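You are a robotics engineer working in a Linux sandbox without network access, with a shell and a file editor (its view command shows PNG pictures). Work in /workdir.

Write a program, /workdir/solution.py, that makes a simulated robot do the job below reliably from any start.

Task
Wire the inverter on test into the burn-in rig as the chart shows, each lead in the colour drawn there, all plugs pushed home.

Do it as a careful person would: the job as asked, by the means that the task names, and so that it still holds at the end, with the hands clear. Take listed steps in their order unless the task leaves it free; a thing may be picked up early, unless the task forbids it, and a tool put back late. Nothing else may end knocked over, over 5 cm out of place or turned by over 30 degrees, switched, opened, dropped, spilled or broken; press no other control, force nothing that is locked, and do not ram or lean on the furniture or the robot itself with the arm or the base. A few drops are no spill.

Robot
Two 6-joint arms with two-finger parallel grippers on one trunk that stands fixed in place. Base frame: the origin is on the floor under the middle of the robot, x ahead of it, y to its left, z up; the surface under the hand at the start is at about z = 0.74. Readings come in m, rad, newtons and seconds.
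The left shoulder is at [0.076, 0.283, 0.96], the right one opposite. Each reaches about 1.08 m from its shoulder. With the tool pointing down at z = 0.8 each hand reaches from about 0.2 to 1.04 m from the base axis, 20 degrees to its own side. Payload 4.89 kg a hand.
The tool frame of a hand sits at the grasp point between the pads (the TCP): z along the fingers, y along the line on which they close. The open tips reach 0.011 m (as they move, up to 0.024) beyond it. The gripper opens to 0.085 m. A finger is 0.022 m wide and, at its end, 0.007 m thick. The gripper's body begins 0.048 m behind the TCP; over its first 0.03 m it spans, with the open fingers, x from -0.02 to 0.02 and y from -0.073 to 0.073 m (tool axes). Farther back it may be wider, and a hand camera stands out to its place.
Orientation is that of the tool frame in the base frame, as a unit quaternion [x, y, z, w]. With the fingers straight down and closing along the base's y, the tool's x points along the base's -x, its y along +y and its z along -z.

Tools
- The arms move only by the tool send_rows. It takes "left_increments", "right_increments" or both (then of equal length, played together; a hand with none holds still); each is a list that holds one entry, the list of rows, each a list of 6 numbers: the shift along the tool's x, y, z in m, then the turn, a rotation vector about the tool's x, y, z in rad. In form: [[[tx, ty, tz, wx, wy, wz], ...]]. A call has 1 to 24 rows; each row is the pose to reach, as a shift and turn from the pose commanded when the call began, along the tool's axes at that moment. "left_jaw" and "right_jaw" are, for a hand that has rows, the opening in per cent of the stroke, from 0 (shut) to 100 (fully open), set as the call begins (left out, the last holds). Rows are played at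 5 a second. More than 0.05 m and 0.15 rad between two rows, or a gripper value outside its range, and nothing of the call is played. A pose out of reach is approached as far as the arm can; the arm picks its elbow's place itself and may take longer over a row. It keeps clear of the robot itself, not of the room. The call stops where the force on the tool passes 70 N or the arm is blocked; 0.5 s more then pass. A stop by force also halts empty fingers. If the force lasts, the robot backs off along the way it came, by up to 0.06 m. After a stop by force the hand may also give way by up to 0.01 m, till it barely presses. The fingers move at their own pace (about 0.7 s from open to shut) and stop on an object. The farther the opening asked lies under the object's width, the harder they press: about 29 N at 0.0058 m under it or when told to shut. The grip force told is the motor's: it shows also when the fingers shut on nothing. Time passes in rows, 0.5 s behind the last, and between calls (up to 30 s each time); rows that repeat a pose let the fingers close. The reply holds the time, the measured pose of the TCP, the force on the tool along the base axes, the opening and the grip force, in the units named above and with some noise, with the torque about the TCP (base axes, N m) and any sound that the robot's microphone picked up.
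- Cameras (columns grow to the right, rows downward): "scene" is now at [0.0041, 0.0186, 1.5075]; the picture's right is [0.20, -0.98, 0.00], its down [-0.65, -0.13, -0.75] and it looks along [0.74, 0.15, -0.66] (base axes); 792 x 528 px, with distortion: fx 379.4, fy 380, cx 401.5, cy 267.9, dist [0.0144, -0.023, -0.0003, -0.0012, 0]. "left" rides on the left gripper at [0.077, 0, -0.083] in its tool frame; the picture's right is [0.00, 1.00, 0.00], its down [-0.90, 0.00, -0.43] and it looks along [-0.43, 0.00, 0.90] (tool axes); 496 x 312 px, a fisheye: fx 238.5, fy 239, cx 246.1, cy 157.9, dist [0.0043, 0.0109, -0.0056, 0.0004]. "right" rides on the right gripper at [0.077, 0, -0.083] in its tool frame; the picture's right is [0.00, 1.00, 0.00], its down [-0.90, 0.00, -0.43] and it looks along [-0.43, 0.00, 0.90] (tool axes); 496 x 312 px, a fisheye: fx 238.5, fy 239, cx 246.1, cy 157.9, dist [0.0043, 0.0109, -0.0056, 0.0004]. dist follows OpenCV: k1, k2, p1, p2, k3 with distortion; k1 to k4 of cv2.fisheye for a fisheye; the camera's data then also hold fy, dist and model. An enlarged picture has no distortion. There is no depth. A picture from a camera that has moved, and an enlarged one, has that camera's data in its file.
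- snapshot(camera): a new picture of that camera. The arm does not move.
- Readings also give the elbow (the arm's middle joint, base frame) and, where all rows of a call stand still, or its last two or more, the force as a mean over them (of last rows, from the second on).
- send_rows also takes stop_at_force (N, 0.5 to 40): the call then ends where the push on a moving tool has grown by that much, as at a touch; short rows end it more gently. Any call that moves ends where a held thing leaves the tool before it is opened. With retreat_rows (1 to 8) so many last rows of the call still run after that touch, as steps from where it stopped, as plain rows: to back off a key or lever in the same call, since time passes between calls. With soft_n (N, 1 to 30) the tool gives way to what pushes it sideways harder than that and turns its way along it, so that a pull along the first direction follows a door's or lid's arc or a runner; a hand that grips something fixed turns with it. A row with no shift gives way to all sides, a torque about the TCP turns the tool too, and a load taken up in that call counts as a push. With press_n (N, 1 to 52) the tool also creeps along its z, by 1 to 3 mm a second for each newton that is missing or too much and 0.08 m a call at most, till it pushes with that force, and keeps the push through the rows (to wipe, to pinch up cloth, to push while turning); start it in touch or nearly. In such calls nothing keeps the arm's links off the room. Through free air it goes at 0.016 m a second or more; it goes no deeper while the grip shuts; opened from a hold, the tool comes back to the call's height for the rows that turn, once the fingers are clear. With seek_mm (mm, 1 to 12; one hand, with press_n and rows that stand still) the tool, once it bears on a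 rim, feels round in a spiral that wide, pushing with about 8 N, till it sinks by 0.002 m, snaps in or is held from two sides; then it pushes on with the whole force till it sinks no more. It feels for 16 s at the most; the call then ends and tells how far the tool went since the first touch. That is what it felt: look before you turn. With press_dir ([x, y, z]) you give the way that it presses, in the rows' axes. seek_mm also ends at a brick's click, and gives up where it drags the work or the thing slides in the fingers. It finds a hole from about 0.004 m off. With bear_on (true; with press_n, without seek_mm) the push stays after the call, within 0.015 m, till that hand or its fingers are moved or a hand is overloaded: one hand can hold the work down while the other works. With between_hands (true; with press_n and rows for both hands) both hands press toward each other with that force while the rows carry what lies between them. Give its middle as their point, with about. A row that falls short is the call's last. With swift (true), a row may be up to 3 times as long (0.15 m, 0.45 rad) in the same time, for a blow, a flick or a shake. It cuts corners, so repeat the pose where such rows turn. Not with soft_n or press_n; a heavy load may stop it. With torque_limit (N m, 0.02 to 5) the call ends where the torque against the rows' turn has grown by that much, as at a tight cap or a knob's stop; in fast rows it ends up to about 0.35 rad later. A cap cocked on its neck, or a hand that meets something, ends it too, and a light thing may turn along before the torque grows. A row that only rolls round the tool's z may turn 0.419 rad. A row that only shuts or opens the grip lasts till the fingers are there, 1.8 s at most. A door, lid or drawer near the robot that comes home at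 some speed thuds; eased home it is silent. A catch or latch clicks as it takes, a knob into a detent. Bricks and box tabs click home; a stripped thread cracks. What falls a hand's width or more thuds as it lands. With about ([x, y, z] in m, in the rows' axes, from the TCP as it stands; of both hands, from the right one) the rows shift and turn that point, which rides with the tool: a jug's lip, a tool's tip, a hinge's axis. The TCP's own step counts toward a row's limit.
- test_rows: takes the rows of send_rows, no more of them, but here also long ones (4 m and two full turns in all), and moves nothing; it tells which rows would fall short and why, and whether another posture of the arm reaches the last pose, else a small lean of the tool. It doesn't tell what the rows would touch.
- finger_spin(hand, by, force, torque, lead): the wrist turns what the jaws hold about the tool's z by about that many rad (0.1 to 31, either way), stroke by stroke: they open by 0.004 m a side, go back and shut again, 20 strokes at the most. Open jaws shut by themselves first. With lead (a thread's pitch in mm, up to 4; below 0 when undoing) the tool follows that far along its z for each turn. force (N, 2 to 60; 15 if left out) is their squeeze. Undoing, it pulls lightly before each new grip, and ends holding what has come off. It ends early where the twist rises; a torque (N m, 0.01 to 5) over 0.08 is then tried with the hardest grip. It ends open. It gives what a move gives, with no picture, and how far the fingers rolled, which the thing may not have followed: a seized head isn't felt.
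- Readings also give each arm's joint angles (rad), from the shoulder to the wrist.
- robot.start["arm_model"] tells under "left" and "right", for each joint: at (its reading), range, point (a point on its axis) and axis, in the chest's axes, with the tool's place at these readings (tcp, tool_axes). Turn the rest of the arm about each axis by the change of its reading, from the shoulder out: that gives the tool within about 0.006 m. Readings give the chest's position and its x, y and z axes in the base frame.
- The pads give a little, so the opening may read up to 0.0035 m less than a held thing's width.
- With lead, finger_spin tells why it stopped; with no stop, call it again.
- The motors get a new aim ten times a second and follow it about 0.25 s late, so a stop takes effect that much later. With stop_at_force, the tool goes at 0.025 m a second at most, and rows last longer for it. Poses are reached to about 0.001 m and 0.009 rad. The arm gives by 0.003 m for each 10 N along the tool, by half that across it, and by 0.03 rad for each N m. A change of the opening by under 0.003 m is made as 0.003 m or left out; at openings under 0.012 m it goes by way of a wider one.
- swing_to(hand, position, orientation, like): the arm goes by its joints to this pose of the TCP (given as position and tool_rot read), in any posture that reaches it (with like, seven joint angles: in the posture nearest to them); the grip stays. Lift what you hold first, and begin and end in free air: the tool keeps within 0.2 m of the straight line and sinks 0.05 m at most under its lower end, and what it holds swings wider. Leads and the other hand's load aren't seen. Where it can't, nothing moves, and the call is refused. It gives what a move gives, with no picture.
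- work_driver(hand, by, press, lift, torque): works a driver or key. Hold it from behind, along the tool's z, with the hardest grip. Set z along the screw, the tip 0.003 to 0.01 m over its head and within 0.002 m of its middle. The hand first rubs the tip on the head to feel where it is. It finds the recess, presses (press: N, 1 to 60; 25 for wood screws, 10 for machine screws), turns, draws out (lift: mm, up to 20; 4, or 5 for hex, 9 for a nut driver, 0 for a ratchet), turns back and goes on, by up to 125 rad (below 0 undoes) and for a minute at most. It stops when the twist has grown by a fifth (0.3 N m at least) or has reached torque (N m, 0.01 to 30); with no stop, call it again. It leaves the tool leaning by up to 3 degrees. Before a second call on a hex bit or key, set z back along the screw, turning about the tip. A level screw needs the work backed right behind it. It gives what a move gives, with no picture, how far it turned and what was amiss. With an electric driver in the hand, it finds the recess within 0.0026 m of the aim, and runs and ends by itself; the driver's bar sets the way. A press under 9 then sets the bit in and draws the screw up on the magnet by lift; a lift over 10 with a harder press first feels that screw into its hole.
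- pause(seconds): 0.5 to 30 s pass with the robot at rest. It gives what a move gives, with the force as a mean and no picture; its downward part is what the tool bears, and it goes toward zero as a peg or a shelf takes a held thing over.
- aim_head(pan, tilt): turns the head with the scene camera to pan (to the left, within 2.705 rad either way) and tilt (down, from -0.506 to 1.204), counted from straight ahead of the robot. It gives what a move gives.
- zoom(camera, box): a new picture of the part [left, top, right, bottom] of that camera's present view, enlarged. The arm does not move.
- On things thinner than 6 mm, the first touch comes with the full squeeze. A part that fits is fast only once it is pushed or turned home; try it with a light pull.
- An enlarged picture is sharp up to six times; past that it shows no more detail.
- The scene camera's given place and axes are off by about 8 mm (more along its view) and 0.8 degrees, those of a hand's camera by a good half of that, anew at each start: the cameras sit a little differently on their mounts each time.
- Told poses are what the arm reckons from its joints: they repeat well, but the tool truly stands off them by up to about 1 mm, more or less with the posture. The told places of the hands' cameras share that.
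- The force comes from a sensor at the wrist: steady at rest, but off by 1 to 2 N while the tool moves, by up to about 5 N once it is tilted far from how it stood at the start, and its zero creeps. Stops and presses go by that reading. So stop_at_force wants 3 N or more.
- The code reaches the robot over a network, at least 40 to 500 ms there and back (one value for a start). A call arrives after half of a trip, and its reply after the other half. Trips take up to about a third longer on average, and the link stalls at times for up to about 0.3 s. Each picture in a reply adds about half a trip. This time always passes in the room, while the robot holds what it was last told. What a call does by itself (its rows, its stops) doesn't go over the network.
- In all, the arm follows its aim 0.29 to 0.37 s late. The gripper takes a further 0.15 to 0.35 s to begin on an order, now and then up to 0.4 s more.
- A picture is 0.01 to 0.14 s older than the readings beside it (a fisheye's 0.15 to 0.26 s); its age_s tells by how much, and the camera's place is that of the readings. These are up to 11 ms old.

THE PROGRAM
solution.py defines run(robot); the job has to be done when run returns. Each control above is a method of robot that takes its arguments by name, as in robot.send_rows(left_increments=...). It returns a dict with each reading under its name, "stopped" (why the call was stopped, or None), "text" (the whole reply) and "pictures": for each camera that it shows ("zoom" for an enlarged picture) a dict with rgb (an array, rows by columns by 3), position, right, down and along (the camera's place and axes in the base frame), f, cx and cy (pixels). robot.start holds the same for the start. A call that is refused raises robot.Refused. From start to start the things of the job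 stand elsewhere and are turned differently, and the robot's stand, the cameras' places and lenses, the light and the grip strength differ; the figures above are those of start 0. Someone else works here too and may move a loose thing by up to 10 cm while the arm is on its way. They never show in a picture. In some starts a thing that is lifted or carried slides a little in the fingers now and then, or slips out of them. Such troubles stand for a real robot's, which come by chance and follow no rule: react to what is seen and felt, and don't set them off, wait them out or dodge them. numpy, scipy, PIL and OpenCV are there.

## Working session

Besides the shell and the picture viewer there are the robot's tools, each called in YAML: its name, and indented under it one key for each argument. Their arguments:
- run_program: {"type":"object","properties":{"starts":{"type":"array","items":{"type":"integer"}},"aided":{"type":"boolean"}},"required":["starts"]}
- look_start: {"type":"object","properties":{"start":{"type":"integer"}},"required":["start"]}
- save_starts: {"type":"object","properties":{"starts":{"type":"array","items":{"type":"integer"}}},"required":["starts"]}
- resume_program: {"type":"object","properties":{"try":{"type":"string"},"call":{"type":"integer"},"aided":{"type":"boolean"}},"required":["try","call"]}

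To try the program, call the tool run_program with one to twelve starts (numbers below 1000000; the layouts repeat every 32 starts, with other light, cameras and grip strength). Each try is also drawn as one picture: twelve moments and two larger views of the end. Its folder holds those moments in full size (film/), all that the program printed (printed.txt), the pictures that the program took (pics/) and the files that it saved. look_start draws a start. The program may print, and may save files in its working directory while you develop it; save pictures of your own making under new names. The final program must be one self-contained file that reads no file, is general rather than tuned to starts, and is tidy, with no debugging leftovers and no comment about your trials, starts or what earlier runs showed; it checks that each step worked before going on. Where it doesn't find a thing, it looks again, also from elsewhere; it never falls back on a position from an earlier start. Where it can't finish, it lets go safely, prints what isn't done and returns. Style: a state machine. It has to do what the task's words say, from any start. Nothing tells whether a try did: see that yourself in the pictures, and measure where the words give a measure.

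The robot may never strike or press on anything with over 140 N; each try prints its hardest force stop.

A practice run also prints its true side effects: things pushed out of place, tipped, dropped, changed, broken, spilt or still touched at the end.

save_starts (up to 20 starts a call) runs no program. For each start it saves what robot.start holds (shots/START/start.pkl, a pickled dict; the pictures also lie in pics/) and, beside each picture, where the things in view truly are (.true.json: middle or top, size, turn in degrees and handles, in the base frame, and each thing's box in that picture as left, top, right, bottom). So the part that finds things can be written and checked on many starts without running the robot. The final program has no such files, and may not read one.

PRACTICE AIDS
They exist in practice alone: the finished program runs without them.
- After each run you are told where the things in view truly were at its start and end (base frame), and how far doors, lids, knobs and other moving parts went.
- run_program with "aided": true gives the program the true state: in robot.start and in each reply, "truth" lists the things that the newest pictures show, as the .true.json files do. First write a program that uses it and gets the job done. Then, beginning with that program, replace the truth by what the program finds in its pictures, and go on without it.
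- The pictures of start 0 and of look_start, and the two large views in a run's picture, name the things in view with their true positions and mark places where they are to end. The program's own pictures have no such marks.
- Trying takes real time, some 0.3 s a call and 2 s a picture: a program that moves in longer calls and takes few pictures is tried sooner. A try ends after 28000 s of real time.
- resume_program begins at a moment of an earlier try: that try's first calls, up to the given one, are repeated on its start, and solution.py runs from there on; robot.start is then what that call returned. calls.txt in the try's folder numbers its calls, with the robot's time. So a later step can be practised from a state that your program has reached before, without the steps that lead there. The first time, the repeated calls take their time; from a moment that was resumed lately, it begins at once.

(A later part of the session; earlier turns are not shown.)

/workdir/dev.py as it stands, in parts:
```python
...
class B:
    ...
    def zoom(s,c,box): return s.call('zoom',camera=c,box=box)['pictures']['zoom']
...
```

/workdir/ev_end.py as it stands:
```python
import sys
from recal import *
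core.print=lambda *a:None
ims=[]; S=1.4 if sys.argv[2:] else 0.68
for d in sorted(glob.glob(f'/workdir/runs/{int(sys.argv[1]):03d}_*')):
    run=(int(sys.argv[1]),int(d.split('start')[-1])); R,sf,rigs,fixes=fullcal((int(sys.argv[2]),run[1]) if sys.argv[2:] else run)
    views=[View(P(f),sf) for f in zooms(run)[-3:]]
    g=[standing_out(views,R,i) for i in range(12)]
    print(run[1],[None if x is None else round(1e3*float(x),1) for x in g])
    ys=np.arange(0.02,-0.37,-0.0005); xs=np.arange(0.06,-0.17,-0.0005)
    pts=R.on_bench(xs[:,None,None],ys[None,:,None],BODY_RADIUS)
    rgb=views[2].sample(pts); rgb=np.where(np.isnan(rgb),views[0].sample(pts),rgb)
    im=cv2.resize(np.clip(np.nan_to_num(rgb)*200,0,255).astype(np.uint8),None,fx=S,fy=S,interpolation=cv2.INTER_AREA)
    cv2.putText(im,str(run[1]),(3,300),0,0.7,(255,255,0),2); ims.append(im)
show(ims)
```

run_program:
  starts: [96,97,100,101,102,103,108,111,118,120,123,127]

```text
start 96: the program ran to its end; ended at 1030 s after 421 calls; force stops 0; side effects: none; picture: runs/033_start96/film.png
truly, at the start (base frame, m): red test lead middle [0.571, 0.361, 0.743]; red banana plug middle [0.684, 0.341, 0.746], turned -116.0 degrees; red banana plug middle [0.656, 0.284, 0.746], turned -116.0 degrees; black test lead middle [0.533, 0.096, 0.744]; black banana plug middle [0.637, 0.132, 0.746], turned -88.0 degrees; black banana plug middle [0.648, 0.056, 0.746], turned -97.0 degrees; red test lead middle [0.616, 0.039, 0.743]; red banana plug middle [0.724, 0.075, 0.746], turned -89.0 degrees; red banana plug middle [0.727, 0.011, 0.746], turned -89.0 degrees; brown test lead middle [0.587, -0.172, 0.743]; brown banana plug middle [0.702, -0.171, 0.746], turned -106.0 degrees; brown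 banana plug middle [0.685, -0.232, 0.746], turned -106.0 degrees; blue test lead middle [0.573, -0.053, 0.743]; blue banana plug middle [0.685, -0.021, 0.746], turned -86.0 degrees; blue banana plug middle [0.682, -0.085, 0.746], turned -91.0 degrees; green test lead middle [0.566, -0.353, 0.743]
truly, at the end (base frame, m): red test lead middle [0.666, 0.254, 0.761]; red banana plug middle [0.771, 0.324, 0.782], turned -90.0 degrees; red banana plug middle [0.771, 0.183, 0.782], turned -90.0 degrees; black test lead middle [0.675, 0.167, 0.76]; black banana plug middle [0.771, 0.274, 0.782], turned -90.0 degrees; black banana plug middle [0.771, 0.061, 0.782], turned -90.0 degrees; red test lead middle [0.665, 0.074, 0.761]; red banana plug middle [0.771, 0.135, 0.782], turned -90.0 degrees; red banana plug middle [0.771, 0.015, 0.782], turned -90.0 degrees; brown test lead middle [0.671, -0.147, 0.76]; brown banana plug middle [0.771, -0.051, 0.782], turned -90.0 degrees; brown banana plug middle [0.771, -0.221, 0.782], turned -90.0 degrees; blue test lead middle [0.67, -0.173, 0.762]; blue banana plug middle [0.771, -0.097, 0.782], turned -90.0 degrees; blue banana plug middle [0.771, -0.271, 0.782], turned -90.0 degrees; green test lead middle [0.67, -0.241, 0.761]
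ammeter OUT: no room to grip the plug, drawing it clear
All six leads are in.

start 97: the program ran to its end; ended at 1266 s after 425 calls; force stops 0; side effects: none; picture: runs/033_start97/film.png
truly, at the start (base frame, m): red test lead middle [0.688, 0.351, 0.743]; red banana plug middle [0.798, 0.384, 0.746], turned -89.0 degrees; red banana plug middle [0.799, 0.32, 0.746], turned -89.0 degrees; black test lead middle [0.648, 0.227, 0.743]; black banana plug middle [0.762, 0.237, 0.746], turned -101.0 degrees; black banana plug middle [0.75, 0.175, 0.746], turned -101.0 degrees; red test lead middle [0.654, 0.021, 0.743]; red banana plug middle [0.745, 0.09, 0.746], turned -69.0 degrees; red banana plug middle [0.768, 0.031, 0.746], turned -69.0 degrees; brown test lead middle [0.687, -0.139, 0.743]; brown banana plug middle [0.8, -0.124, 0.746], turned -99.0 degrees; brown banana plug middle [0.791, -0.187, 0.746], turned -99.0 degrees; blue test lead middle [0.745, -0.027, 0.744]; blue banana plug middle [0.846, 0.032, 0.746], turned -81.0 degrees; blue banana plug middle [0.855, -0.031, 0.746], turned -81.0 degrees; green test lead middle [0.684, -0.291, 0.743]
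truly, at the end (base frame, m): red test lead middle [0.766, 0.252, 0.761]; red banana plug middle [0.871, 0.324, 0.782], turned -90.0 degrees; red banana plug middle [0.871, 0.183, 0.782], turned -90.0 degrees; black test lead middle [0.774, 0.168, 0.764]; black banana plug middle [0.871, 0.274, 0.782], turned -90.0 degrees; black banana plug middle [0.871, 0.061, 0.782], turned -90.0 degrees; red test lead middle [0.764, 0.074, 0.761]; red banana plug middle [0.871, 0.135, 0.782], turned -90.0 degrees; red banana plug middle [0.871, 0.015, 0.782], turned -90.0 degrees; brown test lead middle [0.771, -0.137, 0.757]; brown banana plug middle [0.871, -0.051, 0.782], turned -90.0 degrees; brown banana plug middle [0.871, -0.221, 0.782], turned -90.0 degrees; blue test lead middle [0.796, -0.198, 0.772]; blue banana plug middle [0.871, -0.097, 0.782], turned -90.0 degrees; blue banana plug middle [0.871, -0.271, 0.782], turned 88.0 degrees; green test lead middle [0.769, -0.233, 0.763]
load N: no room to grip the plug, drawing it clear
All six leads are in.

start 100: the program ran to its end; ended at 1208 s after 465 calls; force stops 0; side effects: none; picture: runs/033_start100/film.png
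truly, at the start (base frame, m): red test lead middle [0.619, 0.316, 0.743]; red banana plug middle [0.733, 0.327, 0.746], turned -101.0 degrees; red banana plug middle [0.721, 0.264, 0.746], turned -101.0 degrees; black test lead middle [0.547, 0.102, 0.744]; black banana plug middle [0.651, 0.148, 0.746], turned -86.0 degrees; black banana plug middle [0.661, 0.086, 0.746], turned -82.0 degrees; red test lead middle [0.587, 0.023, 0.744]; red banana plug middle [0.706, 0.04, 0.746], turned -94.0 degrees; red banana plug middle [0.686, -0.02, 0.746], turned -94.0 degrees; brown test lead middle [0.511, -0.162, 0.745]; brown banana plug middle [0.624, -0.122, 0.746], turned -86.0 degrees; brown banana plug middle [0.617, -0.187, 0.746], turned -84.0 degrees; blue test lead middle [0.643, -0.102, 0.743]; blue banana plug middle [0.756, -0.122, 0.746], turned -116.0 degrees; blue banana plug middle [0.728, -0.179, 0.746], turned -116.0 degrees; green test lead middle [0.557, -0.249, 0.744]
truly, at the end (base frame, m): red test lead middle [0.666, 0.203, 0.76]; red banana plug middle [0.771, 0.274, 0.782], turned -90.0 degrees; red banana plug middle [0.771, 0.133, 0.782], turned -90.0 degrees; black test lead middle [0.678, 0.125, 0.758]; black banana plug middle [0.771, 0.224, 0.782], turned -90.0 degrees; black banana plug middle [0.771, 0.011, 0.782], turned -90.0 degrees; red test lead middle [0.708, 0.048, 0.778]; red banana plug middle [0.771, -0.035, 0.782], turned 90.0 degrees; red banana plug middle [0.771, 0.085, 0.782], turned 90.0 degrees; brown test lead middle [0.668, -0.187, 0.762]; brown banana plug middle [0.771, -0.101, 0.782], turned -90.0 degrees; brown banana plug middle [0.771, -0.271, 0.782], turned -90.0 degrees; blue test lead middle [0.669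, -0.233, 0.761]; blue banana plug middle [0.771, -0.147, 0.782], turned -90.0 degrees; blue banana plug middle [0.771, -0.321, 0.782], turned -90.0 degrees; green test lead middle [0.67, -0.277, 0.76]
load L: the fingers came down on something
load L: no room to grip the plug, drawing it clear
ammeter OUT: no room to grip the plug, drawing it clear
ammeter OUT: the fingers came down on something
All six leads are in.

start 101: the program ran to its end; ended at 1183 s after 454 calls; force stops 0; side effects: none; picture: runs/033_start101/film.png
truly, at the start (base frame, m): red test lead middle [0.662, 0.377, 0.745]; red banana plug middle [0.767, 0.425, 0.746], turned -82.0 degrees; red banana plug middle [0.774, 0.363, 0.746], turned -82.0 degrees; black test lead middle [0.674, 0.321, 0.743]; black banana plug middle [0.787, 0.303, 0.746], turned -115.0 degrees; black banana plug middle [0.76, 0.245, 0.746], turned -115.0 degrees; red test lead middle [0.715, 0.175, 0.743]; red banana plug middle [0.827, 0.151, 0.746], turned -118.0 degrees; red banana plug middle [0.797, 0.095, 0.746], turned -118.0 degrees; brown test lead middle [0.623, -0.065, 0.742]; brown banana plug middle [0.723, -0.008, 0.746], turned -76.0 degrees; brown banana plug middle [0.738, -0.07, 0.746], turned -76.0 degrees; blue test lead middle [0.709, -0.045, 0.745]; blue banana plug middle [0.805, 0.013, 0.746], turned -73.0 degrees; blue banana plug middle [0.824, -0.048, 0.746], turned -73.0 degrees; green test lead middle [0.712, -0.265, 0.743]
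truly, at the end (base frame, m): red test lead middle [0.766, 0.302, 0.761]; red banana plug middle [0.871, 0.374, 0.782], turned -90.0 degrees; red banana plug middle [0.871, 0.233, 0.782], turned -90.0 degrees; black test lead middle [0.774, 0.218, 0.765]; black banana plug middle [0.871, 0.324, 0.782], turned -90.0 degrees; black banana plug middle [0.871, 0.111, 0.782], turned -90.0 degrees; red test lead middle [0.765, 0.127, 0.761]; red banana plug middle [0.871, 0.185, 0.782], turned -90.0 degrees; red banana plug middle [0.871, 0.065, 0.782], turned -90.0 degrees; brown test lead middle [0.768, -0.084, 0.763]; brown banana plug middle [0.871, -0.001, 0.782], turned -90.0 degrees; brown banana plug middle [0.871, -0.171, 0.782], turned -90.0 degrees; blue test lead middle [0.769, -0.132, 0.762]; blue banana plug middle [0.871, -0.047, 0.782], turned -90.0 degrees; blue banana plug middle [0.871, -0.221, 0.782], turned -90.0 degrees; green test lead middle [0.769, -0.182, 0.761]
load L: no room to grip the plug, drawing it clear
load L: no room to grip the plug, drawing it clear
load L: no room to grip the plug, drawing it clear
All six leads are in.

start 102: the program ran to its end; ended at 1297 s after 455 calls; force stops 0; side effects: none; picture: runs/033_start102/film.png
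truly, at the start (base frame, m): red test lead middle [0.644, 0.324, 0.744]; red banana plug middle [0.764, 0.358, 0.746], turned -84.0 degrees; red banana plug middle [0.744, 0.282, 0.746], turned -97.0 degrees; black test lead middle [0.639, 0.248, 0.743]; black banana plug middle [0.751, 0.255, 0.746], turned -100.0 degrees; black banana plug middle [0.743, 0.195, 0.746], turned -104.0 degrees; red test lead middle [0.604, 0.051, 0.743]; red banana plug middle [0.714, 0.083, 0.746], turned -90.0 degrees; red banana plug middle [0.714, 0.019, 0.746], turned -90.0 degrees; brown test lead middle [0.594, -0.098, 0.743]; brown banana plug middle [0.703, -0.056, 0.746], turned -79.0 degrees; brown banana plug middle [0.704, -0.118, 0.746], turned -86.0 degrees; blue test lead middle [0.689, -0.058, 0.743]; blue banana plug middle [0.804, -0.069, 0.746], turned -112.0 degrees; blue banana plug middle [0.78, -0.129, 0.746], turned -112.0 degrees; green test lead middle [0.588, -0.276, 0.743]
truly, at the end (base frame, m): red test lead middle [0.716, 0.251, 0.762]; red banana plug middle [0.821, 0.324, 0.782], turned -90.0 degrees; red banana plug middle [0.821, 0.183, 0.782], turned -90.0 degrees; black test lead middle [0.724, 0.17, 0.764]; black banana plug middle [0.821, 0.274, 0.782], turned -90.0 degrees; black banana plug middle [0.821, 0.061, 0.782], turned -90.0 degrees; red test lead middle [0.715, 0.074, 0.761]; red banana plug middle [0.821, 0.135, 0.782], turned -90.0 degrees; red banana plug middle [0.821, 0.015, 0.782], turned -90.0 degrees; brown test lead middle [0.718, -0.135, 0.763]; brown banana plug middle [0.821, -0.051, 0.782], turned -90.0 degrees; brown banana plug middle [0.821, -0.221, 0.782], turned -90.0 degrees; blue test lead middle [0.72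, -0.178, 0.76]; blue banana plug middle [0.821, -0.097, 0.782], turned -90.0 degrees; blue banana plug middle [0.821, -0.271, 0.782], turned -90.0 degrees; green test lead middle [0.719, -0.233, 0.763]
ammeter IN: no room to grip the plug, drawing it clear
load L: no room to grip the plug, drawing it clear
load L: no room to grip the plug, drawing it clear
All six leads are in.

start 103: the program ran to its end; ended at 1009 s after 406 calls; force stops 0; side effects: none; picture: runs/033_start103/film.png
truly, at the start (base frame, m): red test lead middle [0.588, 0.343, 0.744]; red banana plug middle [0.702, 0.367, 0.746], turned -93.0 degrees; red banana plug middle [0.694, 0.305, 0.746], turned -98.0 degrees; black test lead middle [0.617, 0.276, 0.743]; black banana plug middle [0.73, 0.258, 0.746], turned -116.0 degrees; black banana plug middle [0.703, 0.2, 0.746], turned -115.0 degrees; red test lead middle [0.599, 0.053, 0.743]; red banana plug middle [0.71, 0.081, 0.746], turned -92.0 degrees; red banana plug middle [0.708, 0.017, 0.746], turned -92.0 degrees; brown test lead middle [0.562, -0.184, 0.743]; brown banana plug middle [0.675, -0.167, 0.746], turned -97.0 degrees; brown banana plug middle [0.666, -0.23, 0.746], turned -97.0 degrees; blue test lead middle [0.573, -0.07, 0.743]; blue banana plug middle [0.68, -0.027, 0.746], turned -84.0 degrees; blue banana plug middle [0.686, -0.091, 0.746], turned -84.0 degrees; green test lead middle [0.613, -0.325, 0.743]
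truly, at the end (base frame, m): red test lead middle [0.666, 0.255, 0.761]; red banana plug middle [0.771, 0.324, 0.782], turned -90.0 degrees; red banana plug middle [0.771, 0.183, 0.782], turned -90.0 degrees; black test lead middle [0.675, 0.168, 0.763]; black banana plug middle [0.771, 0.274, 0.782], turned -90.0 degrees; black banana plug middle [0.771, 0.061, 0.782], turned -90.0 degrees; red test lead middle [0.664, 0.074, 0.761]; red banana plug middle [0.771, 0.135, 0.782], turned -90.0 degrees; red banana plug middle [0.771, 0.015, 0.782], turned -90.0 degrees; brown test lead middle [0.671, -0.148, 0.76]; brown banana plug middle [0.771, -0.051, 0.782], turned -90.0 degrees; brown banana plug middle [0.771, -0.221, 0.782], turned -90.0 degrees; blue test lead middle [0.67, -0.173, 0.762]; blue banana plug middle [0.771, -0.097, 0.782], turned -90.0 degrees; blue banana plug middle [0.771, -0.271, 0.782], turned -90.0 degrees; green test lead middle [0.671, -0.243, 0.76]
All six leads are in.

start 108: the program ran to its end; ended at 1499 s after 490 calls; force stops 0; side effects: none; picture: runs/033_start108/film.png
truly, at the start (base frame, m): red test lead middle [0.608, 0.269, 0.745]; red banana plug middle [0.685, 0.354, 0.746], turned -58.0 degrees; red banana plug middle [0.718, 0.301, 0.746], turned -63.0 degrees; black test lead middle [0.637, 0.216, 0.743]; black banana plug middle [0.75, 0.229, 0.746], turned -98.0 degrees; black banana plug middle [0.741, 0.166, 0.746], turned -99.0 degrees; red test lead middle [0.631, 0.055, 0.743]; red banana plug middle [0.741, 0.088, 0.746], turned -89.0 degrees; red banana plug middle [0.742, 0.024, 0.746], turned -89.0 degrees; brown test lead middle [0.615, -0.204, 0.743]; brown banana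 plug middle [0.716, -0.15, 0.746], turned -78.0 degrees; brown banana plug middle [0.729, -0.213, 0.746], turned -78.0 degrees; blue test lead middle [0.674, -0.105, 0.743]; blue banana plug middle [0.772, -0.046, 0.746], turned -75.0 degrees; blue banana plug middle [0.789, -0.107, 0.746], turned -75.0 degrees; green test lead middle [0.622, -0.337, 0.743]
truly, at the end (base frame, m): red test lead middle [0.715, 0.254, 0.76]; red banana plug middle [0.821, 0.324, 0.782], turned -90.0 degrees; red banana plug middle [0.821, 0.183, 0.782], turned -90.0 degrees; black test lead middle [0.724, 0.168, 0.764]; black banana plug middle [0.821, 0.274, 0.782], turned -90.0 degrees; black banana plug middle [0.821, 0.061, 0.782], turned -90.0 degrees; red test lead middle [0.714, 0.076, 0.761]; red banana plug middle [0.821, 0.135, 0.782], turned -90.0 degrees; red banana plug middle [0.821, 0.015, 0.782], turned -90.0 degrees; brown test lead middle [0.721, -0.148, 0.76]; brown banana plug middle [0.821, -0.051, 0.782], turned -90.0 degrees; brown banana plug middle [0.821, -0.221, 0.782], turned -90.0 degrees; blue test lead middle [0.72, -0.173, 0.762]; blue banana plug middle [0.821, -0.097, 0.782], turned -90.0 degrees; blue banana plug middle [0.821, -0.271, 0.782], turned -90.0 degrees; green test lead middle [0.72, -0.242, 0.761]
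inverter L: no room to grip the plug, drawing it clear
inverter DC+: the plug slipped out of the fingers
supply -: the plug is not quite home
inverter N: no room to grip the plug, drawing it clear
load N: no room to grip the plug, drawing it clear
All six leads are in.

start 111: the program ran to its end; ended at 1344 s after 533 calls; force stops 0; side effects: none; picture: runs/033_start111/film.png
truly, at the start (base frame, m): red test lead middle [0.618, 0.308, 0.743]; red banana plug middle [0.727, 0.344, 0.746], turned -88.0 degrees; red banana plug middle [0.729, 0.28, 0.746], turned -88.0 degrees; black test lead middle [0.583, 0.137, 0.742]; black banana plug middle [0.698, 0.146, 0.746], turned -102.0 degrees; black banana plug middle [0.684, 0.084, 0.746], turned -102.0 degrees; red test lead middle [0.677, 0.114, 0.745]; red banana plug middle [0.786, 0.133, 0.746], turned -93.0 degrees; red banana plug middle [0.783, 0.069, 0.746], turned -93.0 degrees; brown test lead middle [0.636, -0.191, 0.744]; brown banana plug middle [0.747, -0.142, 0.746], turned -80.0 degrees; brown banana plug middle [0.741, -0.2, 0.746], turned -76.0 degrees; blue test lead middle [0.667, 0.001, 0.743]; blue banana plug middle [0.782, 0.0, 0.746], turned -106.0 degrees; blue banana plug middle [0.764, -0.061, 0.746], turned -106.0 degrees; green test lead middle [0.648, -0.276, 0.744]
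truly, at the end (base frame, m): red test lead middle [0.716, 0.255, 0.761]; red banana plug middle [0.821, 0.324, 0.782], turned -90.0 degrees; red banana plug middle [0.821, 0.183, 0.782], turned -90.0 degrees; black test lead middle [0.726, 0.166, 0.767]; black banana plug middle [0.821, 0.274, 0.782], turned -90.0 degrees; black banana plug middle [0.821, 0.061, 0.782], turned -90.0 degrees; red test lead middle [0.716, 0.082, 0.76]; red banana plug middle [0.821, 0.135, 0.782], turned -90.0 degrees; red banana plug middle [0.821, 0.015, 0.782], turned -90.0 degrees; brown test lead middle [0.719, -0.138, 0.76]; brown banana plug middle [0.821, -0.051, 0.782], turned -90.0 degrees; brown banana plug middle [0.821, -0.221, 0.782], turned -90.0 degrees; blue test lead middle [0.751, -0.199, 0.774]; blue banana plug middle [0.821, -0.097, 0.782], turned -90.0 degrees; blue banana plug middle [0.821, -0.271, 0.782], turned -85.0 degrees; green test lead middle [0.719, -0.232, 0.763]
inverter EARTH: no room to grip the plug, drawing it clear
inverter DC-: no room to grip the plug, drawing it clear
supply -: no room to grip the plug, drawing it clear
load N: no room to grip the plug, drawing it clear
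supply -: no room to grip the plug, drawing it clear
inverter DC-: no room to grip the plug, drawing it clear
All six leads are in.

start 118: the program ran to its end; ended at 1075 s after 429 calls; force stops 0; side effects: none; picture: runs/033_start118/film.png
truly, at the start (base frame, m): red test lead middle [0.602, 0.486, 0.743]; red banana plug middle [0.716, 0.473, 0.746], turned -113.0 degrees; red banana plug middle [0.691, 0.414, 0.746], turned -113.0 degrees; black test lead middle [0.653, 0.302, 0.743]; black banana plug middle [0.752, 0.359, 0.746], turned -77.0 degrees; black banana plug middle [0.767, 0.297, 0.746], turned -77.0 degrees; red test lead middle [0.616, 0.139, 0.743]; red banana plug middle [0.708, 0.209, 0.746], turned -69.0 degrees; red banana plug middle [0.731, 0.149, 0.746], turned -69.0 degrees; brown test lead middle [0.65, -0.119, 0.744]; brown banana plug middle [0.744, -0.056, 0.746], turned -70.0 degrees; brown banana plug middle [0.764, -0.111, 0.746], turned -76.0 degrees; blue test lead middle [0.65, -0.012, 0.743]; blue banana plug middle [0.737, 0.062, 0.746], turned -66.0 degrees; blue banana plug middle [0.763, 0.004, 0.746], turned -66.0 degrees; green test lead middle [0.672, -0.19, 0.743]
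truly, at the end (base frame, m): red test lead middle [0.716, 0.353, 0.761]; red banana plug middle [0.821, 0.424, 0.782], turned -90.0 degrees; red banana plug middle [0.821, 0.283, 0.782], turned -90.0 degrees; black test lead middle [0.724, 0.267, 0.763]; black banana plug middle [0.821, 0.374, 0.782], turned -90.0 degrees; black banana plug middle [0.821, 0.161, 0.782], turned -90.0 degrees; red test lead middle [0.714, 0.174, 0.761]; red banana plug middle [0.821, 0.235, 0.782], turned -90.0 degrees; red banana plug middle [0.821, 0.115, 0.782], turned -90.0 degrees; brown test lead middle [0.721, -0.05, 0.762]; brown banana plug middle [0.821, 0.049, 0.782], turned -90.0 degrees; brown banana plug middle [0.821, -0.121, 0.782], turned -90.0 degrees; blue test lead middle [0.72, -0.074, 0.763]; blue banana plug middle [0.821, 0.003, 0.782], turned -90.0 degrees; blue banana plug middle [0.821, -0.171, 0.782], turned -91.0 degrees; green test lead middle [0.718, -0.131, 0.765]
supply -: the plug slipped out of the fingers
All six leads are in.

start 120: the program ran to its end; ended at 1314 s after 475 calls; force stops 0; side effects: none; picture: runs/033_start120/film.png
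truly, at the start (base frame, m): red test lead middle [0.645, 0.204, 0.745]; red banana plug middle [0.732, 0.279, 0.746], turned -66.0 degrees; red banana plug middle [0.756, 0.223, 0.746], turned -63.0 degrees; black test lead middle [0.672, 0.145, 0.743]; black banana plug middle [0.784, 0.171, 0.746], turned -89.0 degrees; black banana plug middle [0.78, 0.107, 0.746], turned -94.0 degrees; red test lead middle [0.678, 0.027, 0.743]; red banana plug middle [0.792, 0.044, 0.746], turned -98.0 degrees; red banana plug middle [0.783, -0.019, 0.746], turned -98.0 degrees; brown test lead middle [0.697, -0.234, 0.744]; brown banana plug middle [0.803, -0.185, 0.746], turned -80.0 degrees; brown banana plug middle [0.809, -0.251, 0.746], turned -80.0 degrees; blue test lead middle [0.719, -0.104, 0.743]; blue banana plug middle [0.824, -0.059, 0.746], turned -83.0 degrees; blue banana plug middle [0.832, -0.123, 0.746], turned -83.0 degrees; green test lead middle [0.685, -0.322, 0.744]
truly, at the end (base frame, m): red test lead middle [0.766, 0.205, 0.761]; red banana plug middle [0.871, 0.274, 0.782], turned -90.0 degrees; red banana plug middle [0.871, 0.133, 0.782], turned -90.0 degrees; black test lead middle [0.775, 0.118, 0.761]; black banana plug middle [0.871, 0.224, 0.782], turned -90.0 degrees; black banana plug middle [0.871, 0.011, 0.782], turned -90.0 degrees; red test lead middle [0.764, 0.024, 0.761]; red banana plug middle [0.871, 0.085, 0.782], turned -90.0 degrees; red banana plug middle [0.871, -0.035, 0.782], turned -90.0 degrees; brown test lead middle [0.774, -0.199, 0.758]; brown banana plug middle [0.871, -0.101, 0.782], turned -90.0 degrees; brown banana plug middle [0.871, -0.271, 0.782], turned -90.0 degrees; blue test lead middle [0.771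, -0.22, 0.762]; blue banana plug middle [0.871, -0.147, 0.782], turned -90.0 degrees; blue banana plug middle [0.871, -0.321, 0.782], turned -90.0 degrees; green test lead middle [0.772, -0.274, 0.76]
inverter L: the plug is not quite home
inverter EARTH: no room to grip the plug, drawing it clear
inverter N: no room to grip the plug, drawing it clear
ammeter OUT: no room to grip the plug, drawing it clear
All six leads are in.

start 123: the program ran to its end; ended at 1614 s after 622 calls; force stops 0; side effects: none; picture: runs/033_start123/film.png
truly, at the start (base frame, m): red test lead middle [0.613, 0.361, 0.743]; red banana plug middle [0.727, 0.374, 0.746], turned -100.0 degrees; red banana plug middle [0.717, 0.311, 0.746], turned -100.0 degrees; black test lead middle [0.566, 0.226, 0.743]; black banana plug middle [0.676, 0.258, 0.746], turned -90.0 degrees; black banana plug middle [0.676, 0.194, 0.746], turned -90.0 degrees; red test lead middle [0.601, 0.071, 0.743]; red banana plug middle [0.685, 0.15, 0.746], turned -63.0 degrees; red banana plug middle [0.714, 0.093, 0.746], turned -63.0 degrees; brown test lead middle [0.583, -0.201, 0.743]; brown banana plug middle [0.663, -0.119, 0.746], turned -60.0 degrees; brown banana plug middle [0.694, -0.174, 0.746], turned -60.0 degrees; blue test lead middle [0.632, -0.029, 0.743]; blue banana plug middle [0.737, 0.017, 0.746], turned -83.0 degrees; blue banana plug middle [0.745, -0.047, 0.746], turned -83.0 degrees; green test lead middle [0.554, -0.274, 0.744]
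truly, at the end (base frame, m): red test lead middle [0.666, 0.304, 0.761]; red banana plug middle [0.771, 0.374, 0.782], turned -90.0 degrees; red banana plug middle [0.771, 0.233, 0.782], turned -90.0 degrees; black test lead middle [0.674, 0.218, 0.763]; black banana plug middle [0.771, 0.324, 0.782], turned -90.0 degrees; black banana plug middle [0.771, 0.111, 0.782], turned -90.0 degrees; red test lead middle [0.665, 0.124, 0.761]; red banana plug middle [0.771, 0.185, 0.782], turned -90.0 degrees; red banana plug middle [0.771, 0.065, 0.782], turned -90.0 degrees; brown test lead middle [0.669, -0.093, 0.76]; brown banana plug middle [0.77, -0.002, 0.782], turned -89.0 degrees; brown banana plug middle [0.771, -0.171, 0.782], turned -90.0 degrees; blue test lead middle [0.663, -0.124, 0.754]; blue banana plug middle [0.738, 0.02, 0.746], turned -44.0 degrees; blue banana plug middle [0.771, -0.221, 0.782], turned -90.0 degrees; green test lead middle [0.669, -0.184, 0.763]
inverter DC-: no room to grip the plug, drawing it clear
inverter N: no room to grip the plug, drawing it clear
inverter N: no room to grip the plug, drawing it clear
inverter N: no room to grip the plug, drawing it clear
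inverter N: no room to grip the plug, drawing it clear
inverter N: no room to grip the plug, drawing it clear
inverter N: no room to grip the plug, drawing it clear
inverter N: no room to grip the plug, drawing it clear
inverter N: no room to grip the plug, drawing it clear
inverter N: no room to grip the plug, drawing it clear
ammeter IN: no room to grip the plug, drawing it clear
inverter N: no room to grip the plug, drawing it clear
inverter N: no room to grip the plug, drawing it clear
inverter N: no room to grip the plug, drawing it clear
inverter N: no room to grip the plug, drawing it clear
inverter N: no room to grip the plug, drawing it clear
inverter N: no room to grip the plug, drawing it clear
inverter N: no room to grip the plug, drawing it clear
Not plugged home: inverter N

start 127: the program ran to its end; ended at 1268 s after 459 calls; force stops 0; side effects: none; picture: runs/033_start127/film.png
truly, at the start (base frame, m): red test lead middle [0.654, 0.324, 0.744]; red banana plug middle [0.761, 0.383, 0.746], turned -75.0 degrees; red banana plug middle [0.76, 0.319, 0.746], turned -75.0 degrees; black test lead middle [0.644, 0.229, 0.744]; black banana plug middle [0.748, 0.241, 0.746], turned -105.0 degrees; black banana plug middle [0.755, 0.176, 0.746], turned -101.0 degrees; red test lead middle [0.707, 0.135, 0.743]; red banana plug middle [0.823, 0.124, 0.746], turned -115.0 degrees; red banana plug middle [0.796, 0.066, 0.746], turned -115.0 degrees; brown test lead middle [0.719, -0.13, 0.744]; brown banana plug middle [0.832, -0.149, 0.746], turned -115.0 degrees; brown banana plug middle [0.804, -0.206, 0.746], turned -116.0 degrees; blue test lead middle [0.69, -0.039, 0.744]; blue banana plug middle [0.802, 0.005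, 0.746], turned -84.0 degrees; blue banana plug middle [0.797, -0.06, 0.746], turned -82.0 degrees; green test lead middle [0.649, -0.339, 0.743]
truly, at the end (base frame, m): red test lead middle [0.805, 0.21, 0.778]; red banana plug middle [0.871, 0.324, 0.782], turned -90.0 degrees; red banana plug middle [0.871, 0.183, 0.782], turned -90.0 degrees; black test lead middle [0.78, 0.183, 0.763]; black banana plug middle [0.871, 0.274, 0.782], turned -90.0 degrees; black banana plug middle [0.871, 0.061, 0.782], turned -90.0 degrees; red test lead middle [0.765, 0.072, 0.76]; red banana plug middle [0.871, 0.135, 0.782], turned -90.0 degrees; red banana plug middle [0.871, 0.015, 0.782], turned -90.0 degrees; brown test lead middle [0.769, -0.132, 0.761]; brown banana plug middle [0.871, -0.051, 0.782], turned -90.0 degrees; brown banana plug middle [0.871, -0.221, 0.782], turned -90.0 degrees; blue test lead middle [0.768, -0.183, 0.763]; blue banana plug middle [0.871, -0.097, 0.782], turned -90.0 degrees; blue banana plug middle [0.871, -0.271, 0.782], turned -90.0 degrees; green test lead middle [0.769, -0.233, 0.761]
load N: no room to grip the plug, drawing it clear
ammeter IN: no room to grip the plug, drawing it clear
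ammeter IN: no room to grip the plug, drawing it clear
All six leads are in.
```

```bash
cd /workdir && python ev_end.py 033 2>&1 | tail -14
```

```text
100 [0.8, 0.5, 0.5, 0.7, 0.4, 0.6, 0.6, 0.7, 0.8, 1.1, 0.5, 0.7]
101 [0.4, 0.1, 0.1, 0.1, 0.3, 0.4, 0.7, 0.4, 0.7, 0.1, 0.4, 0.3]
102 [0.5, 0.3, 0.0, 0.6, 0.4, 0.6, 0.5, 0.6, 0.7, 0.6, 0.6, 0.9]
103 [-0.0, -0.0, 0.7, 0.5, 0.2, 0.5, 0.6, 0.4, 0.3, 0.4, 0.1, 0.4]
108 [0.7, 0.3, 1.1, 0.7, 0.4, 0.5, 0.5, 0.6, 0.3, 0.6, 0.3, 0.5]
111 [-0.2, -0.3, 0.3, -0.0, 0.3, 0.2, 0.2, 0.1, 0.1, 0.2, 0.7, 0.2]
118 [0.7, 0.6, 0.4, 1.0, 0.8, 0.7, 0.7, 0.6, 0.3, 0.3, 0.5, 0.7]
120 [0.4, 0.2, 0.3, 0.4, 0.4, 0.8, 0.6, 1.0, 0.1, 0.9, 0.4, 0.7]
123 [-0.1, -0.1, -0.4, -0.1, -0.1, 0.2, 1.3, None, 0.2, 0.2, -0.0, 0.3]
127 [0.2, 0.4, 0.6, 1.2, 0.6, 0.8, 0.8, 0.6, 0.6, 0.4, 0.2, 0.9]
96 [0.2, 0.5, 0.3, 0.4, 0.4, 0.8, 0.6, 1.1, 0.5, 0.5, 0.6, 0.5]
97 [0.9, 0.2, 0.1, 0.6, 0.5, 0.3, 1.0, 0.3, 0.5, 0.6, 0.5, 0.6]
```

View /workdir/v/a.png

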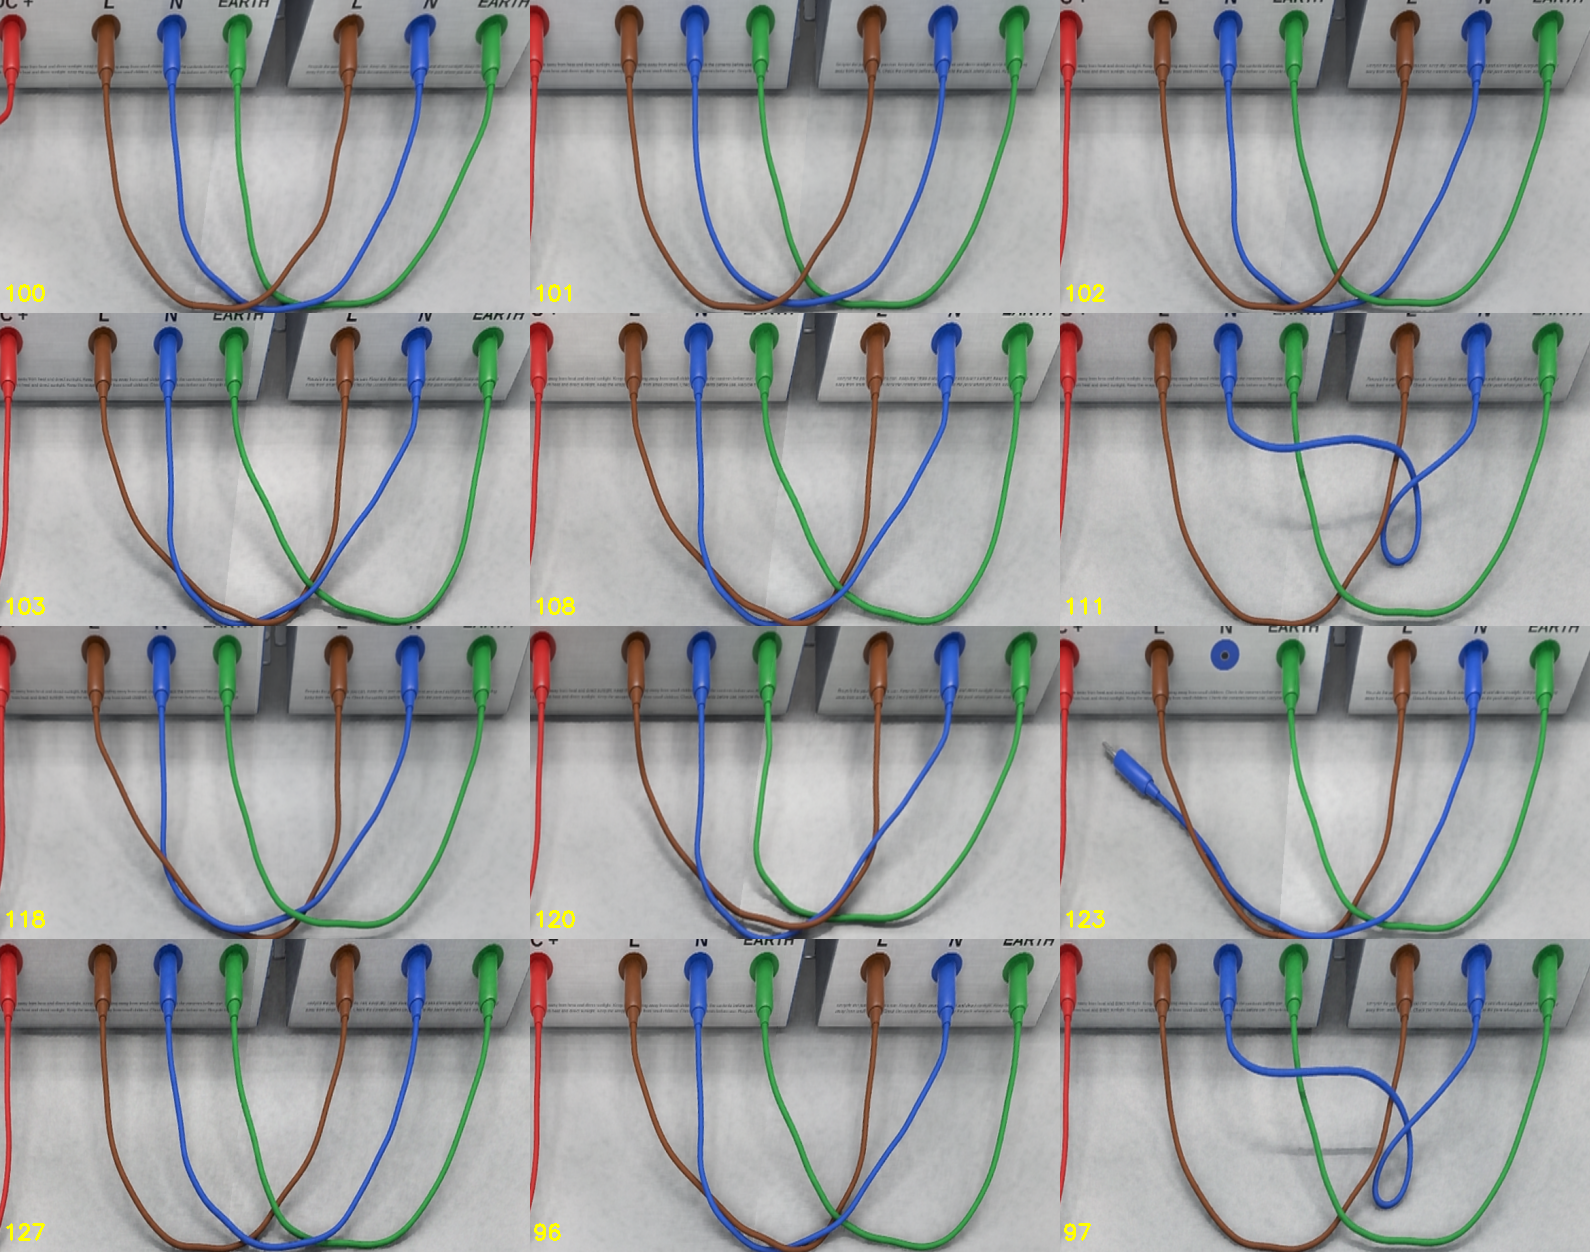

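```bash
cd /workdir && cat recal.py off.py; python - <<'E'
import glob,json,os
fs=sorted(glob.glob('/workdir/runs/033_start123/pics/*zoom.png'))
print([os.path.basename(f)[:3] for f in fs])
E
awk '{printf "%s:%s ", $1,substr($4,1,4)}' runs/033_start123/calls.txt | cut -c1-6000
```

```text
from off import *
def zooms(run):
    return sorted(glob.glob(rd(run)+'/pics/*_zoom.png'),key=lambda f:int(f.split('/')[-1].split('_')[0]))
def P(f):
    p=json.load(open(f[:-4]+'.json')); p['rgb']=np.array(Image.open(f).convert('RGB')); return p
def byn(run,n): return P(f'{rd(run)}/pics/{n:03d}_zoom.png')
st=pickle.load(open('/workdir/shots/0/start.pkl','rb'))
def mount(name):
    pose=Pose(np.array(st[name+'_position']),Rotation.from_quat(st[name+'_tool_rot']).as_matrix()); eye=camera_pose(st['pictures'][name])
    return Pose(pose.local(eye.position),pose.axes.T@eye.axes)
def recal(run,verbose=False):
    fs=zooms(run); z=np.zeros(6)
    v=View(P(fs[0]),z); guess=Rig(np.array([0.83,0,BENCH_HEIGHT+SOCKET_HEIGHT])); ss=sight(v,guess,0.12,0.4)
    rig,_,_=adjust([ss],guess,[0.3,0.3,0.005,0.1]); out=[]; doubt=[0.03,0.03,0.005,0.05]
    for a in (0,1):
        S=[sight(View(P(f),z),rig,0.04,0.06) for f in fs[1+5*a:5+5*a]]
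        _,fix,m0=adjust([s for s in S if s[1]],rig,doubt)
        v=View(P(fs[5+5*a]),fix); out.append((S,fix,m0,v))
    return rig,ss,out
if 0:
    rig,ss,out=recal((24,36)); print(rig)
    for S,fix,m0,v in out: print([list(s[1]) for s in S],fix,m0)
    print({k:v for k,v in P(zooms((24,36))[5]).items() if k!='rgb'})
    show([o[3].rgb.astype(np.uint8) for o in out])
def tool_of(view,a):
    m=mount(('left','right')[a]); axes=view.told.axes@m.axes.T
    return Pose(view.told.position-axes@m.position,axes)
def fullcal(run):
    rig,ss,out=recal(run); doubt=[0.03,0.03,0.005,0.05]; rigs=[];fixes=[]
    for a,(S,fix,m0,v) in enumerate(out):
        axes=pointing(rig.yaw,-0.1); pose=Pose(v.told.position-axes@np.array([0.077,0,-0.083]),axes)
        r,f,_=adjust([s for s in S if s[1]],rig,doubt,[(v,pose.outer(FINGERTIP_MARK),find_fingertips(v,pose))]); rigs.append(r); fixes.append(f)
    R=Rig(np.mean([r.middle for r in rigs],0),np.mean([r.yaw for r in rigs])); _,sf,_=adjust([ss],R,[1e-5]*4)
    return R,sf,rigs,fixes
class FakeArm(Arm):
    def __init__(s,a): s.side=1-2*a; s.foot=ARM_FOOT*[1,s.side]
from core import *
import core, glob, json, pickle, time, re
from PIL import Image
np.set_printoptions(precision=4,suppress=True,linewidth=200)
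def rd(run): return glob.glob(f'/workdir/runs/{run:03d}_*' if isinstance(run,int) else '/workdir/runs/%03d_start%d'%run)[0]
def zf(run,k): return sorted(glob.glob(rd(run)+'/pics/*_zoom.png'))[k]
def zp(run,k): return pic(run,zf(run,k).split('/')[-1][:-4])
def pic(run,name):
    f=f'{rd(run)}/pics/{name}' if isinstance(name,str) else f'{rd(run)}/pics/{name:03d}_zoom'
    p=json.load(open(f+'.json')); p['rgb']=np.array(Image.open(f+'.png').convert('RGB')); return p
def cal(run):
    c=np.load(rd(run)+'/cal.npz'); R=lambda a:Rig(a[:3],float(a[3]))
    return R(c['rig']),c['scene'],[R(a) for a in c['rigs']],c['fixes']
def draw(view,plug=None,reach=0.0008,scale=1,marks=(),held=False,im=None):
    if im is None: im=cv2.resize(view.rgb.astype(np.uint8),None,fx=scale,fy=scale,interpolation=cv2.INTER_CUBIC)
    def px(P): return np.rint((view.pixels(P)+0.5)*scale-0.5).astype(int)
    if plug is not None:
        P,N,_=outline(plug,view.eye,held)
        for q in px(P): cv2.circle(im,tuple(q),1,(255,255,0),-1)
        P,N,o=plug_edges(view,plug,reach,held)
        for q in px(P+N*o[:,None]): cv2.circle(im,tuple(q),3,(0,255,255),1)
        cv2.drawMarker(im,tuple(px(plug.at(TIP))),(255,0,255),0,10,1)
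    for m in marks:
        if m is not None: cv2.drawMarker(im,tuple(px(m)),(0,255,0),0,6,1)
    return im
def show(ims,W=1600,out='/workdir/v/a.png'):
    x=y=h=0;pos=[]
    for i in ims:
        if x+i.shape[1]>W and x>0:x=0;y+=h;h=0
        pos.append((x,y));x+=i.shape[1];h=max(h,i.shape[0])
    o=np.zeros((y+h,max(p[0]+i.shape[1] for p,i in zip(pos,ims)),3),np.uint8)
    for (x,y),i in zip(pos,ims): o[y:y+i.shape[0],x:x+i.shape[1]]=i
    Image.fromarray(o).save(out)
['006', '010', '013', '017', '020', '025', '030', '033', '037', '040', '045', '048', '049', '050', '054', '058', '066', '090', '091', '092', '096', '099', '107', '127', '128', '129', '132', '136', '143', '162', '163', '164', '167', '170', '177', '196', '197', '198', '201', '204', '211', '231', '232', '233', '236', '239', '246', '263', '264', '265', '269', '272', '278', '298', '299', '300', '303', '306', '316', '317', '318', '321', '324', '331', '348', '349', '350', '353', '356', '363', '381', '382', '383', '386', '390', '400', '401', '402', '406', '410', '420', '421', '422', '425', '429', '438', '439', '440', '443', '447', '457', '458', '459', '462', '466', '476', '477', '478', '481', '485', '487', '488', '489', '492', '496', '498', '499', '500', '503', '508', '510', '511', '512', '515', '519', '521', '522', '523', '526', '529', '535', '550', '551', '552', '555', '558', '568', '569', '570', '573', '576', '582', '599', '600', '601', '604', '608', '610', '611', '612', '615', '619', '621', '622', '623', '626', '630', '632', '633', '634', '637', '642', '644', '645', '646', '649', '653', '655', '656', '657', '660', '664', '666', '667', '668', '671', '675', '677', '678', '679']
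1:send 2:send 3:aim_ 4:snap 5:zoom 6:send 7:paus 8:zoom 9:send 10:paus 11:zoom 12:send 13:paus 14:zoom 15:send 16:paus 17:zoom 18:send 19:send 20:paus 21:zoom 22:send 23:send 24:paus 25:zoom 26:send 27:paus 28:zoom 29:send 30:paus 31:zoom 32:send 33:paus 34:zoom 35:send 36:send 37:paus 38:zoom 39:send 40:zoom 41:zoom 42:zoom 43:send 44:paus 45:zoom 46:send 47:paus 48:zoom 49:send 50:send 51:send 52:send 53:paus 54:zoom 55:send 56:send 57:send 58:send 59:send 60:send 61:send 62:send 63:send 64:send 65:send 66:send 67:send 68:send 69:send 70:send 71:send 72:zoom 73:zoom 74:zoom 75:send 76:paus 77:zoom 78:send 79:paus 80:zoom 81:send 82:send 83:send 84:send 85:paus 86:zoom 87:send 88:send 89:send 90:send 91:send 92:send 93:send 94:send 95:send 96:send 97:send 98:send 99:send 100:send 101:send 102:send 103:zoom 104:zoom 105:zoom 106:send 107:paus 108:zoom 109:send 110:paus 111:zoom 112:send 113:send 114:send 115:send 116:paus 117:zoom 118:send 119:send 120:send 121:send 122:send 123:send 124:send 125:send 126:send 127:send 128:send 129:send 130:send 131:send 132:send 133:zoom 134:zoom 135:zoom 136:send 137:paus 138:zoom 139:send 140:paus 141:zoom 142:send 143:send 144:send 145:send 146:paus 147:zoom 148:send 149:send 150:send 151:send 152:send 153:send 154:send 155:send 156:send 157:send 158:send 159:send 160:send 161:send 162:send 163:zoom 164:zoom 165:zoom 166:send 167:paus 168:zoom 169:send 170:paus 171:zoom 172:send 173:send 174:send 175:send 176:paus 177:zoom 178:send 179:send 180:send 181:send 182:send 183:send 184:send 185:send 186:send 187:send 188:send 189:send 190:send 191:send 192:send 193:send 194:send 195:zoom 196:zoom 197:zoom 198:send 199:paus 200:zoom 201:send 202:paus 203:zoom 204:send 205:send 206:send 207:send 208:paus 209:zoom 210:send 211:send 212:send 213:send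 214:send 215:send 216:send 217:send 218:send 219:send 220:send 221:send 222:send 223:send 224:send 225:zoom 226:zoom 227:zoom 228:send 229:paus 230:zoom 231:send 232:paus 233:zoom 234:send 235:send 236:send 237:send 238:paus 239:zoom 240:send 241:send 242:send 243:send 244:send 245:send 246:send 247:send 248:send 249:send 250:send 251:send 252:send 253:send 254:send 255:send 256:send 257:zoom 258:zoom 259:zoom 260:send 261:paus 262:zoom 263:send 264:paus 265:zoom 266:send 267:send 268:send 269:send 270:send 271:send 272:send 273:send 274:zoom 275:zoom 276:zoom 277:send 278:paus 279:zoom 280:send 281:paus 282:zoom 283:send 284:send 285:send 286:send 287:paus 288:zoom 289:send 290:send 291:send 292:send 293:send 294:send 295:send 296:send 297:send 298:send 299:send 300:send 301:send 302:send 303:send 304:zoom 305:zoom 306:zoom 307:send 308:paus 309:zoom 310:send 311:paus 312:zoom 313:send 314:send 315:send 316:send 317:paus 318:zoom 319:send 320:send 321:send 322:send 323:send 324:send 325:send 326:send 327:send 328:send 329:send 330:send 331:send 332:send 333:send 334:send 335:zoom 336:zoom 337:zoom 338:send 339:paus 340:zoom 341:send 342:send 343:paus 344:zoom 345:send 346:send 347:send 348:send 349:send 350:send 351:send 352:send 353:zoom 354:zoom 355:zoom 356:send 357:paus 358:zoom 359:send 360:send 361:paus 362:zoom 363:send 364:send 365:send 366:send 367:send 368:send 369:send 370:send 371:zoom 372:zoom 373:zoom 374:send 375:paus 376:zoom 377:send 378:send 379:paus 380:zoom 381:send 382:send 383:send 384:send 385:send 386:send 387:send 388:zoom 389:zoom 390:zoom 391:send 392:paus 393:zoom 394:send 395:send 396:paus 397:zoom 398:send 399:send 400:send 401:send 402:send 403:send 404:send 405:send 406:zoom 407:zoom 408:zoom 409:send 410:paus 411:zoom 412:send 413:send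 414:paus 415:zoom 416:send 417:send 418:send 419:send 420:send 421:send 422:send 423:send 424:zoom 425:zoom 426:zoom 427:send 428:paus 429:zoom 430:send 431:send 432:paus 433:zoom 434:send 435:zoom 436:zoom 437:zoom 438:send 439:paus 440:zoom 441:send 442:send 443:paus 444:zoom 445:send 446:zoom 447:zoom 448:zoom 449:send 450:paus 451:zoom 452:send 453:send 454:paus 455:zoom 456:send 457:zoom 458:zoom 459:zoom 460:send 461:paus 462:zoom 463:send 464:send 465:paus 466:zoom 467:send 468:zoom 469:zoom 470:zoom 471:send 472:paus 473:zoom 474:send 475:paus 476:zoom 477:send 478:send 479:send 480:send 481:paus 482:zoom 483:send 484:send 485:send 486:send 487:send 488:send 489:send 490:send 491:send 492:send 493:send 494:send 495:send 496:zoom 497:zoom 498:zoom 499:send 500:paus 501:zoom 502:send 503:paus 504:zoom 505:send 506:send 507:send 508:send 509:send 510:send 511:send 512:send 513:zoom 514:zoom 515:zoom 516:send 517:paus 518:zoom 519:send 520:paus 521:zoom 522:send 523:send 524:send 525:send 526:paus 527:zoom 528:send 529:send 530:send 531:send 532:send 533:send 534:send 535:send 536:send 537:send 538:send 539:send 540:send 541:send 542:send 543:zoom 544:zoom 545:zoom 546:send 547:paus 548:zoom 549:send 550:send 551:paus 552:zoom 553:send 554:zoom 555:zoom 556:zoom 557:send 558:paus 559:zoom 560:send 561:send 562:paus 563:zoom 564:send 565:zoom 566:zoom 567:zoom 568:send 569:paus 570:zoom 571:send 572:send 573:paus 574:zoom 575:send 576:zoom 577:zoom 578:zoom 579:send 580:paus 581:zoom 582:send 583:send 584:paus 585:zoom 586:send 587:zoom 588:zoom 589:zoom 590:send 591:paus 592:zoom 593:send 594:send 595:paus 596:zoom 597:send 598:zoom 599:zoom 600:zoom 601:send 602:paus 603:zoom 604:send 605:send 606:paus 607:zoom 608:send 609:zoom 610:zoom 611:zoom 612:send 613:paus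 614:zoom 615:send 616:send 617:paus 618:zoom 619:send 620:zoom 621:zoom 622:zoom 
```

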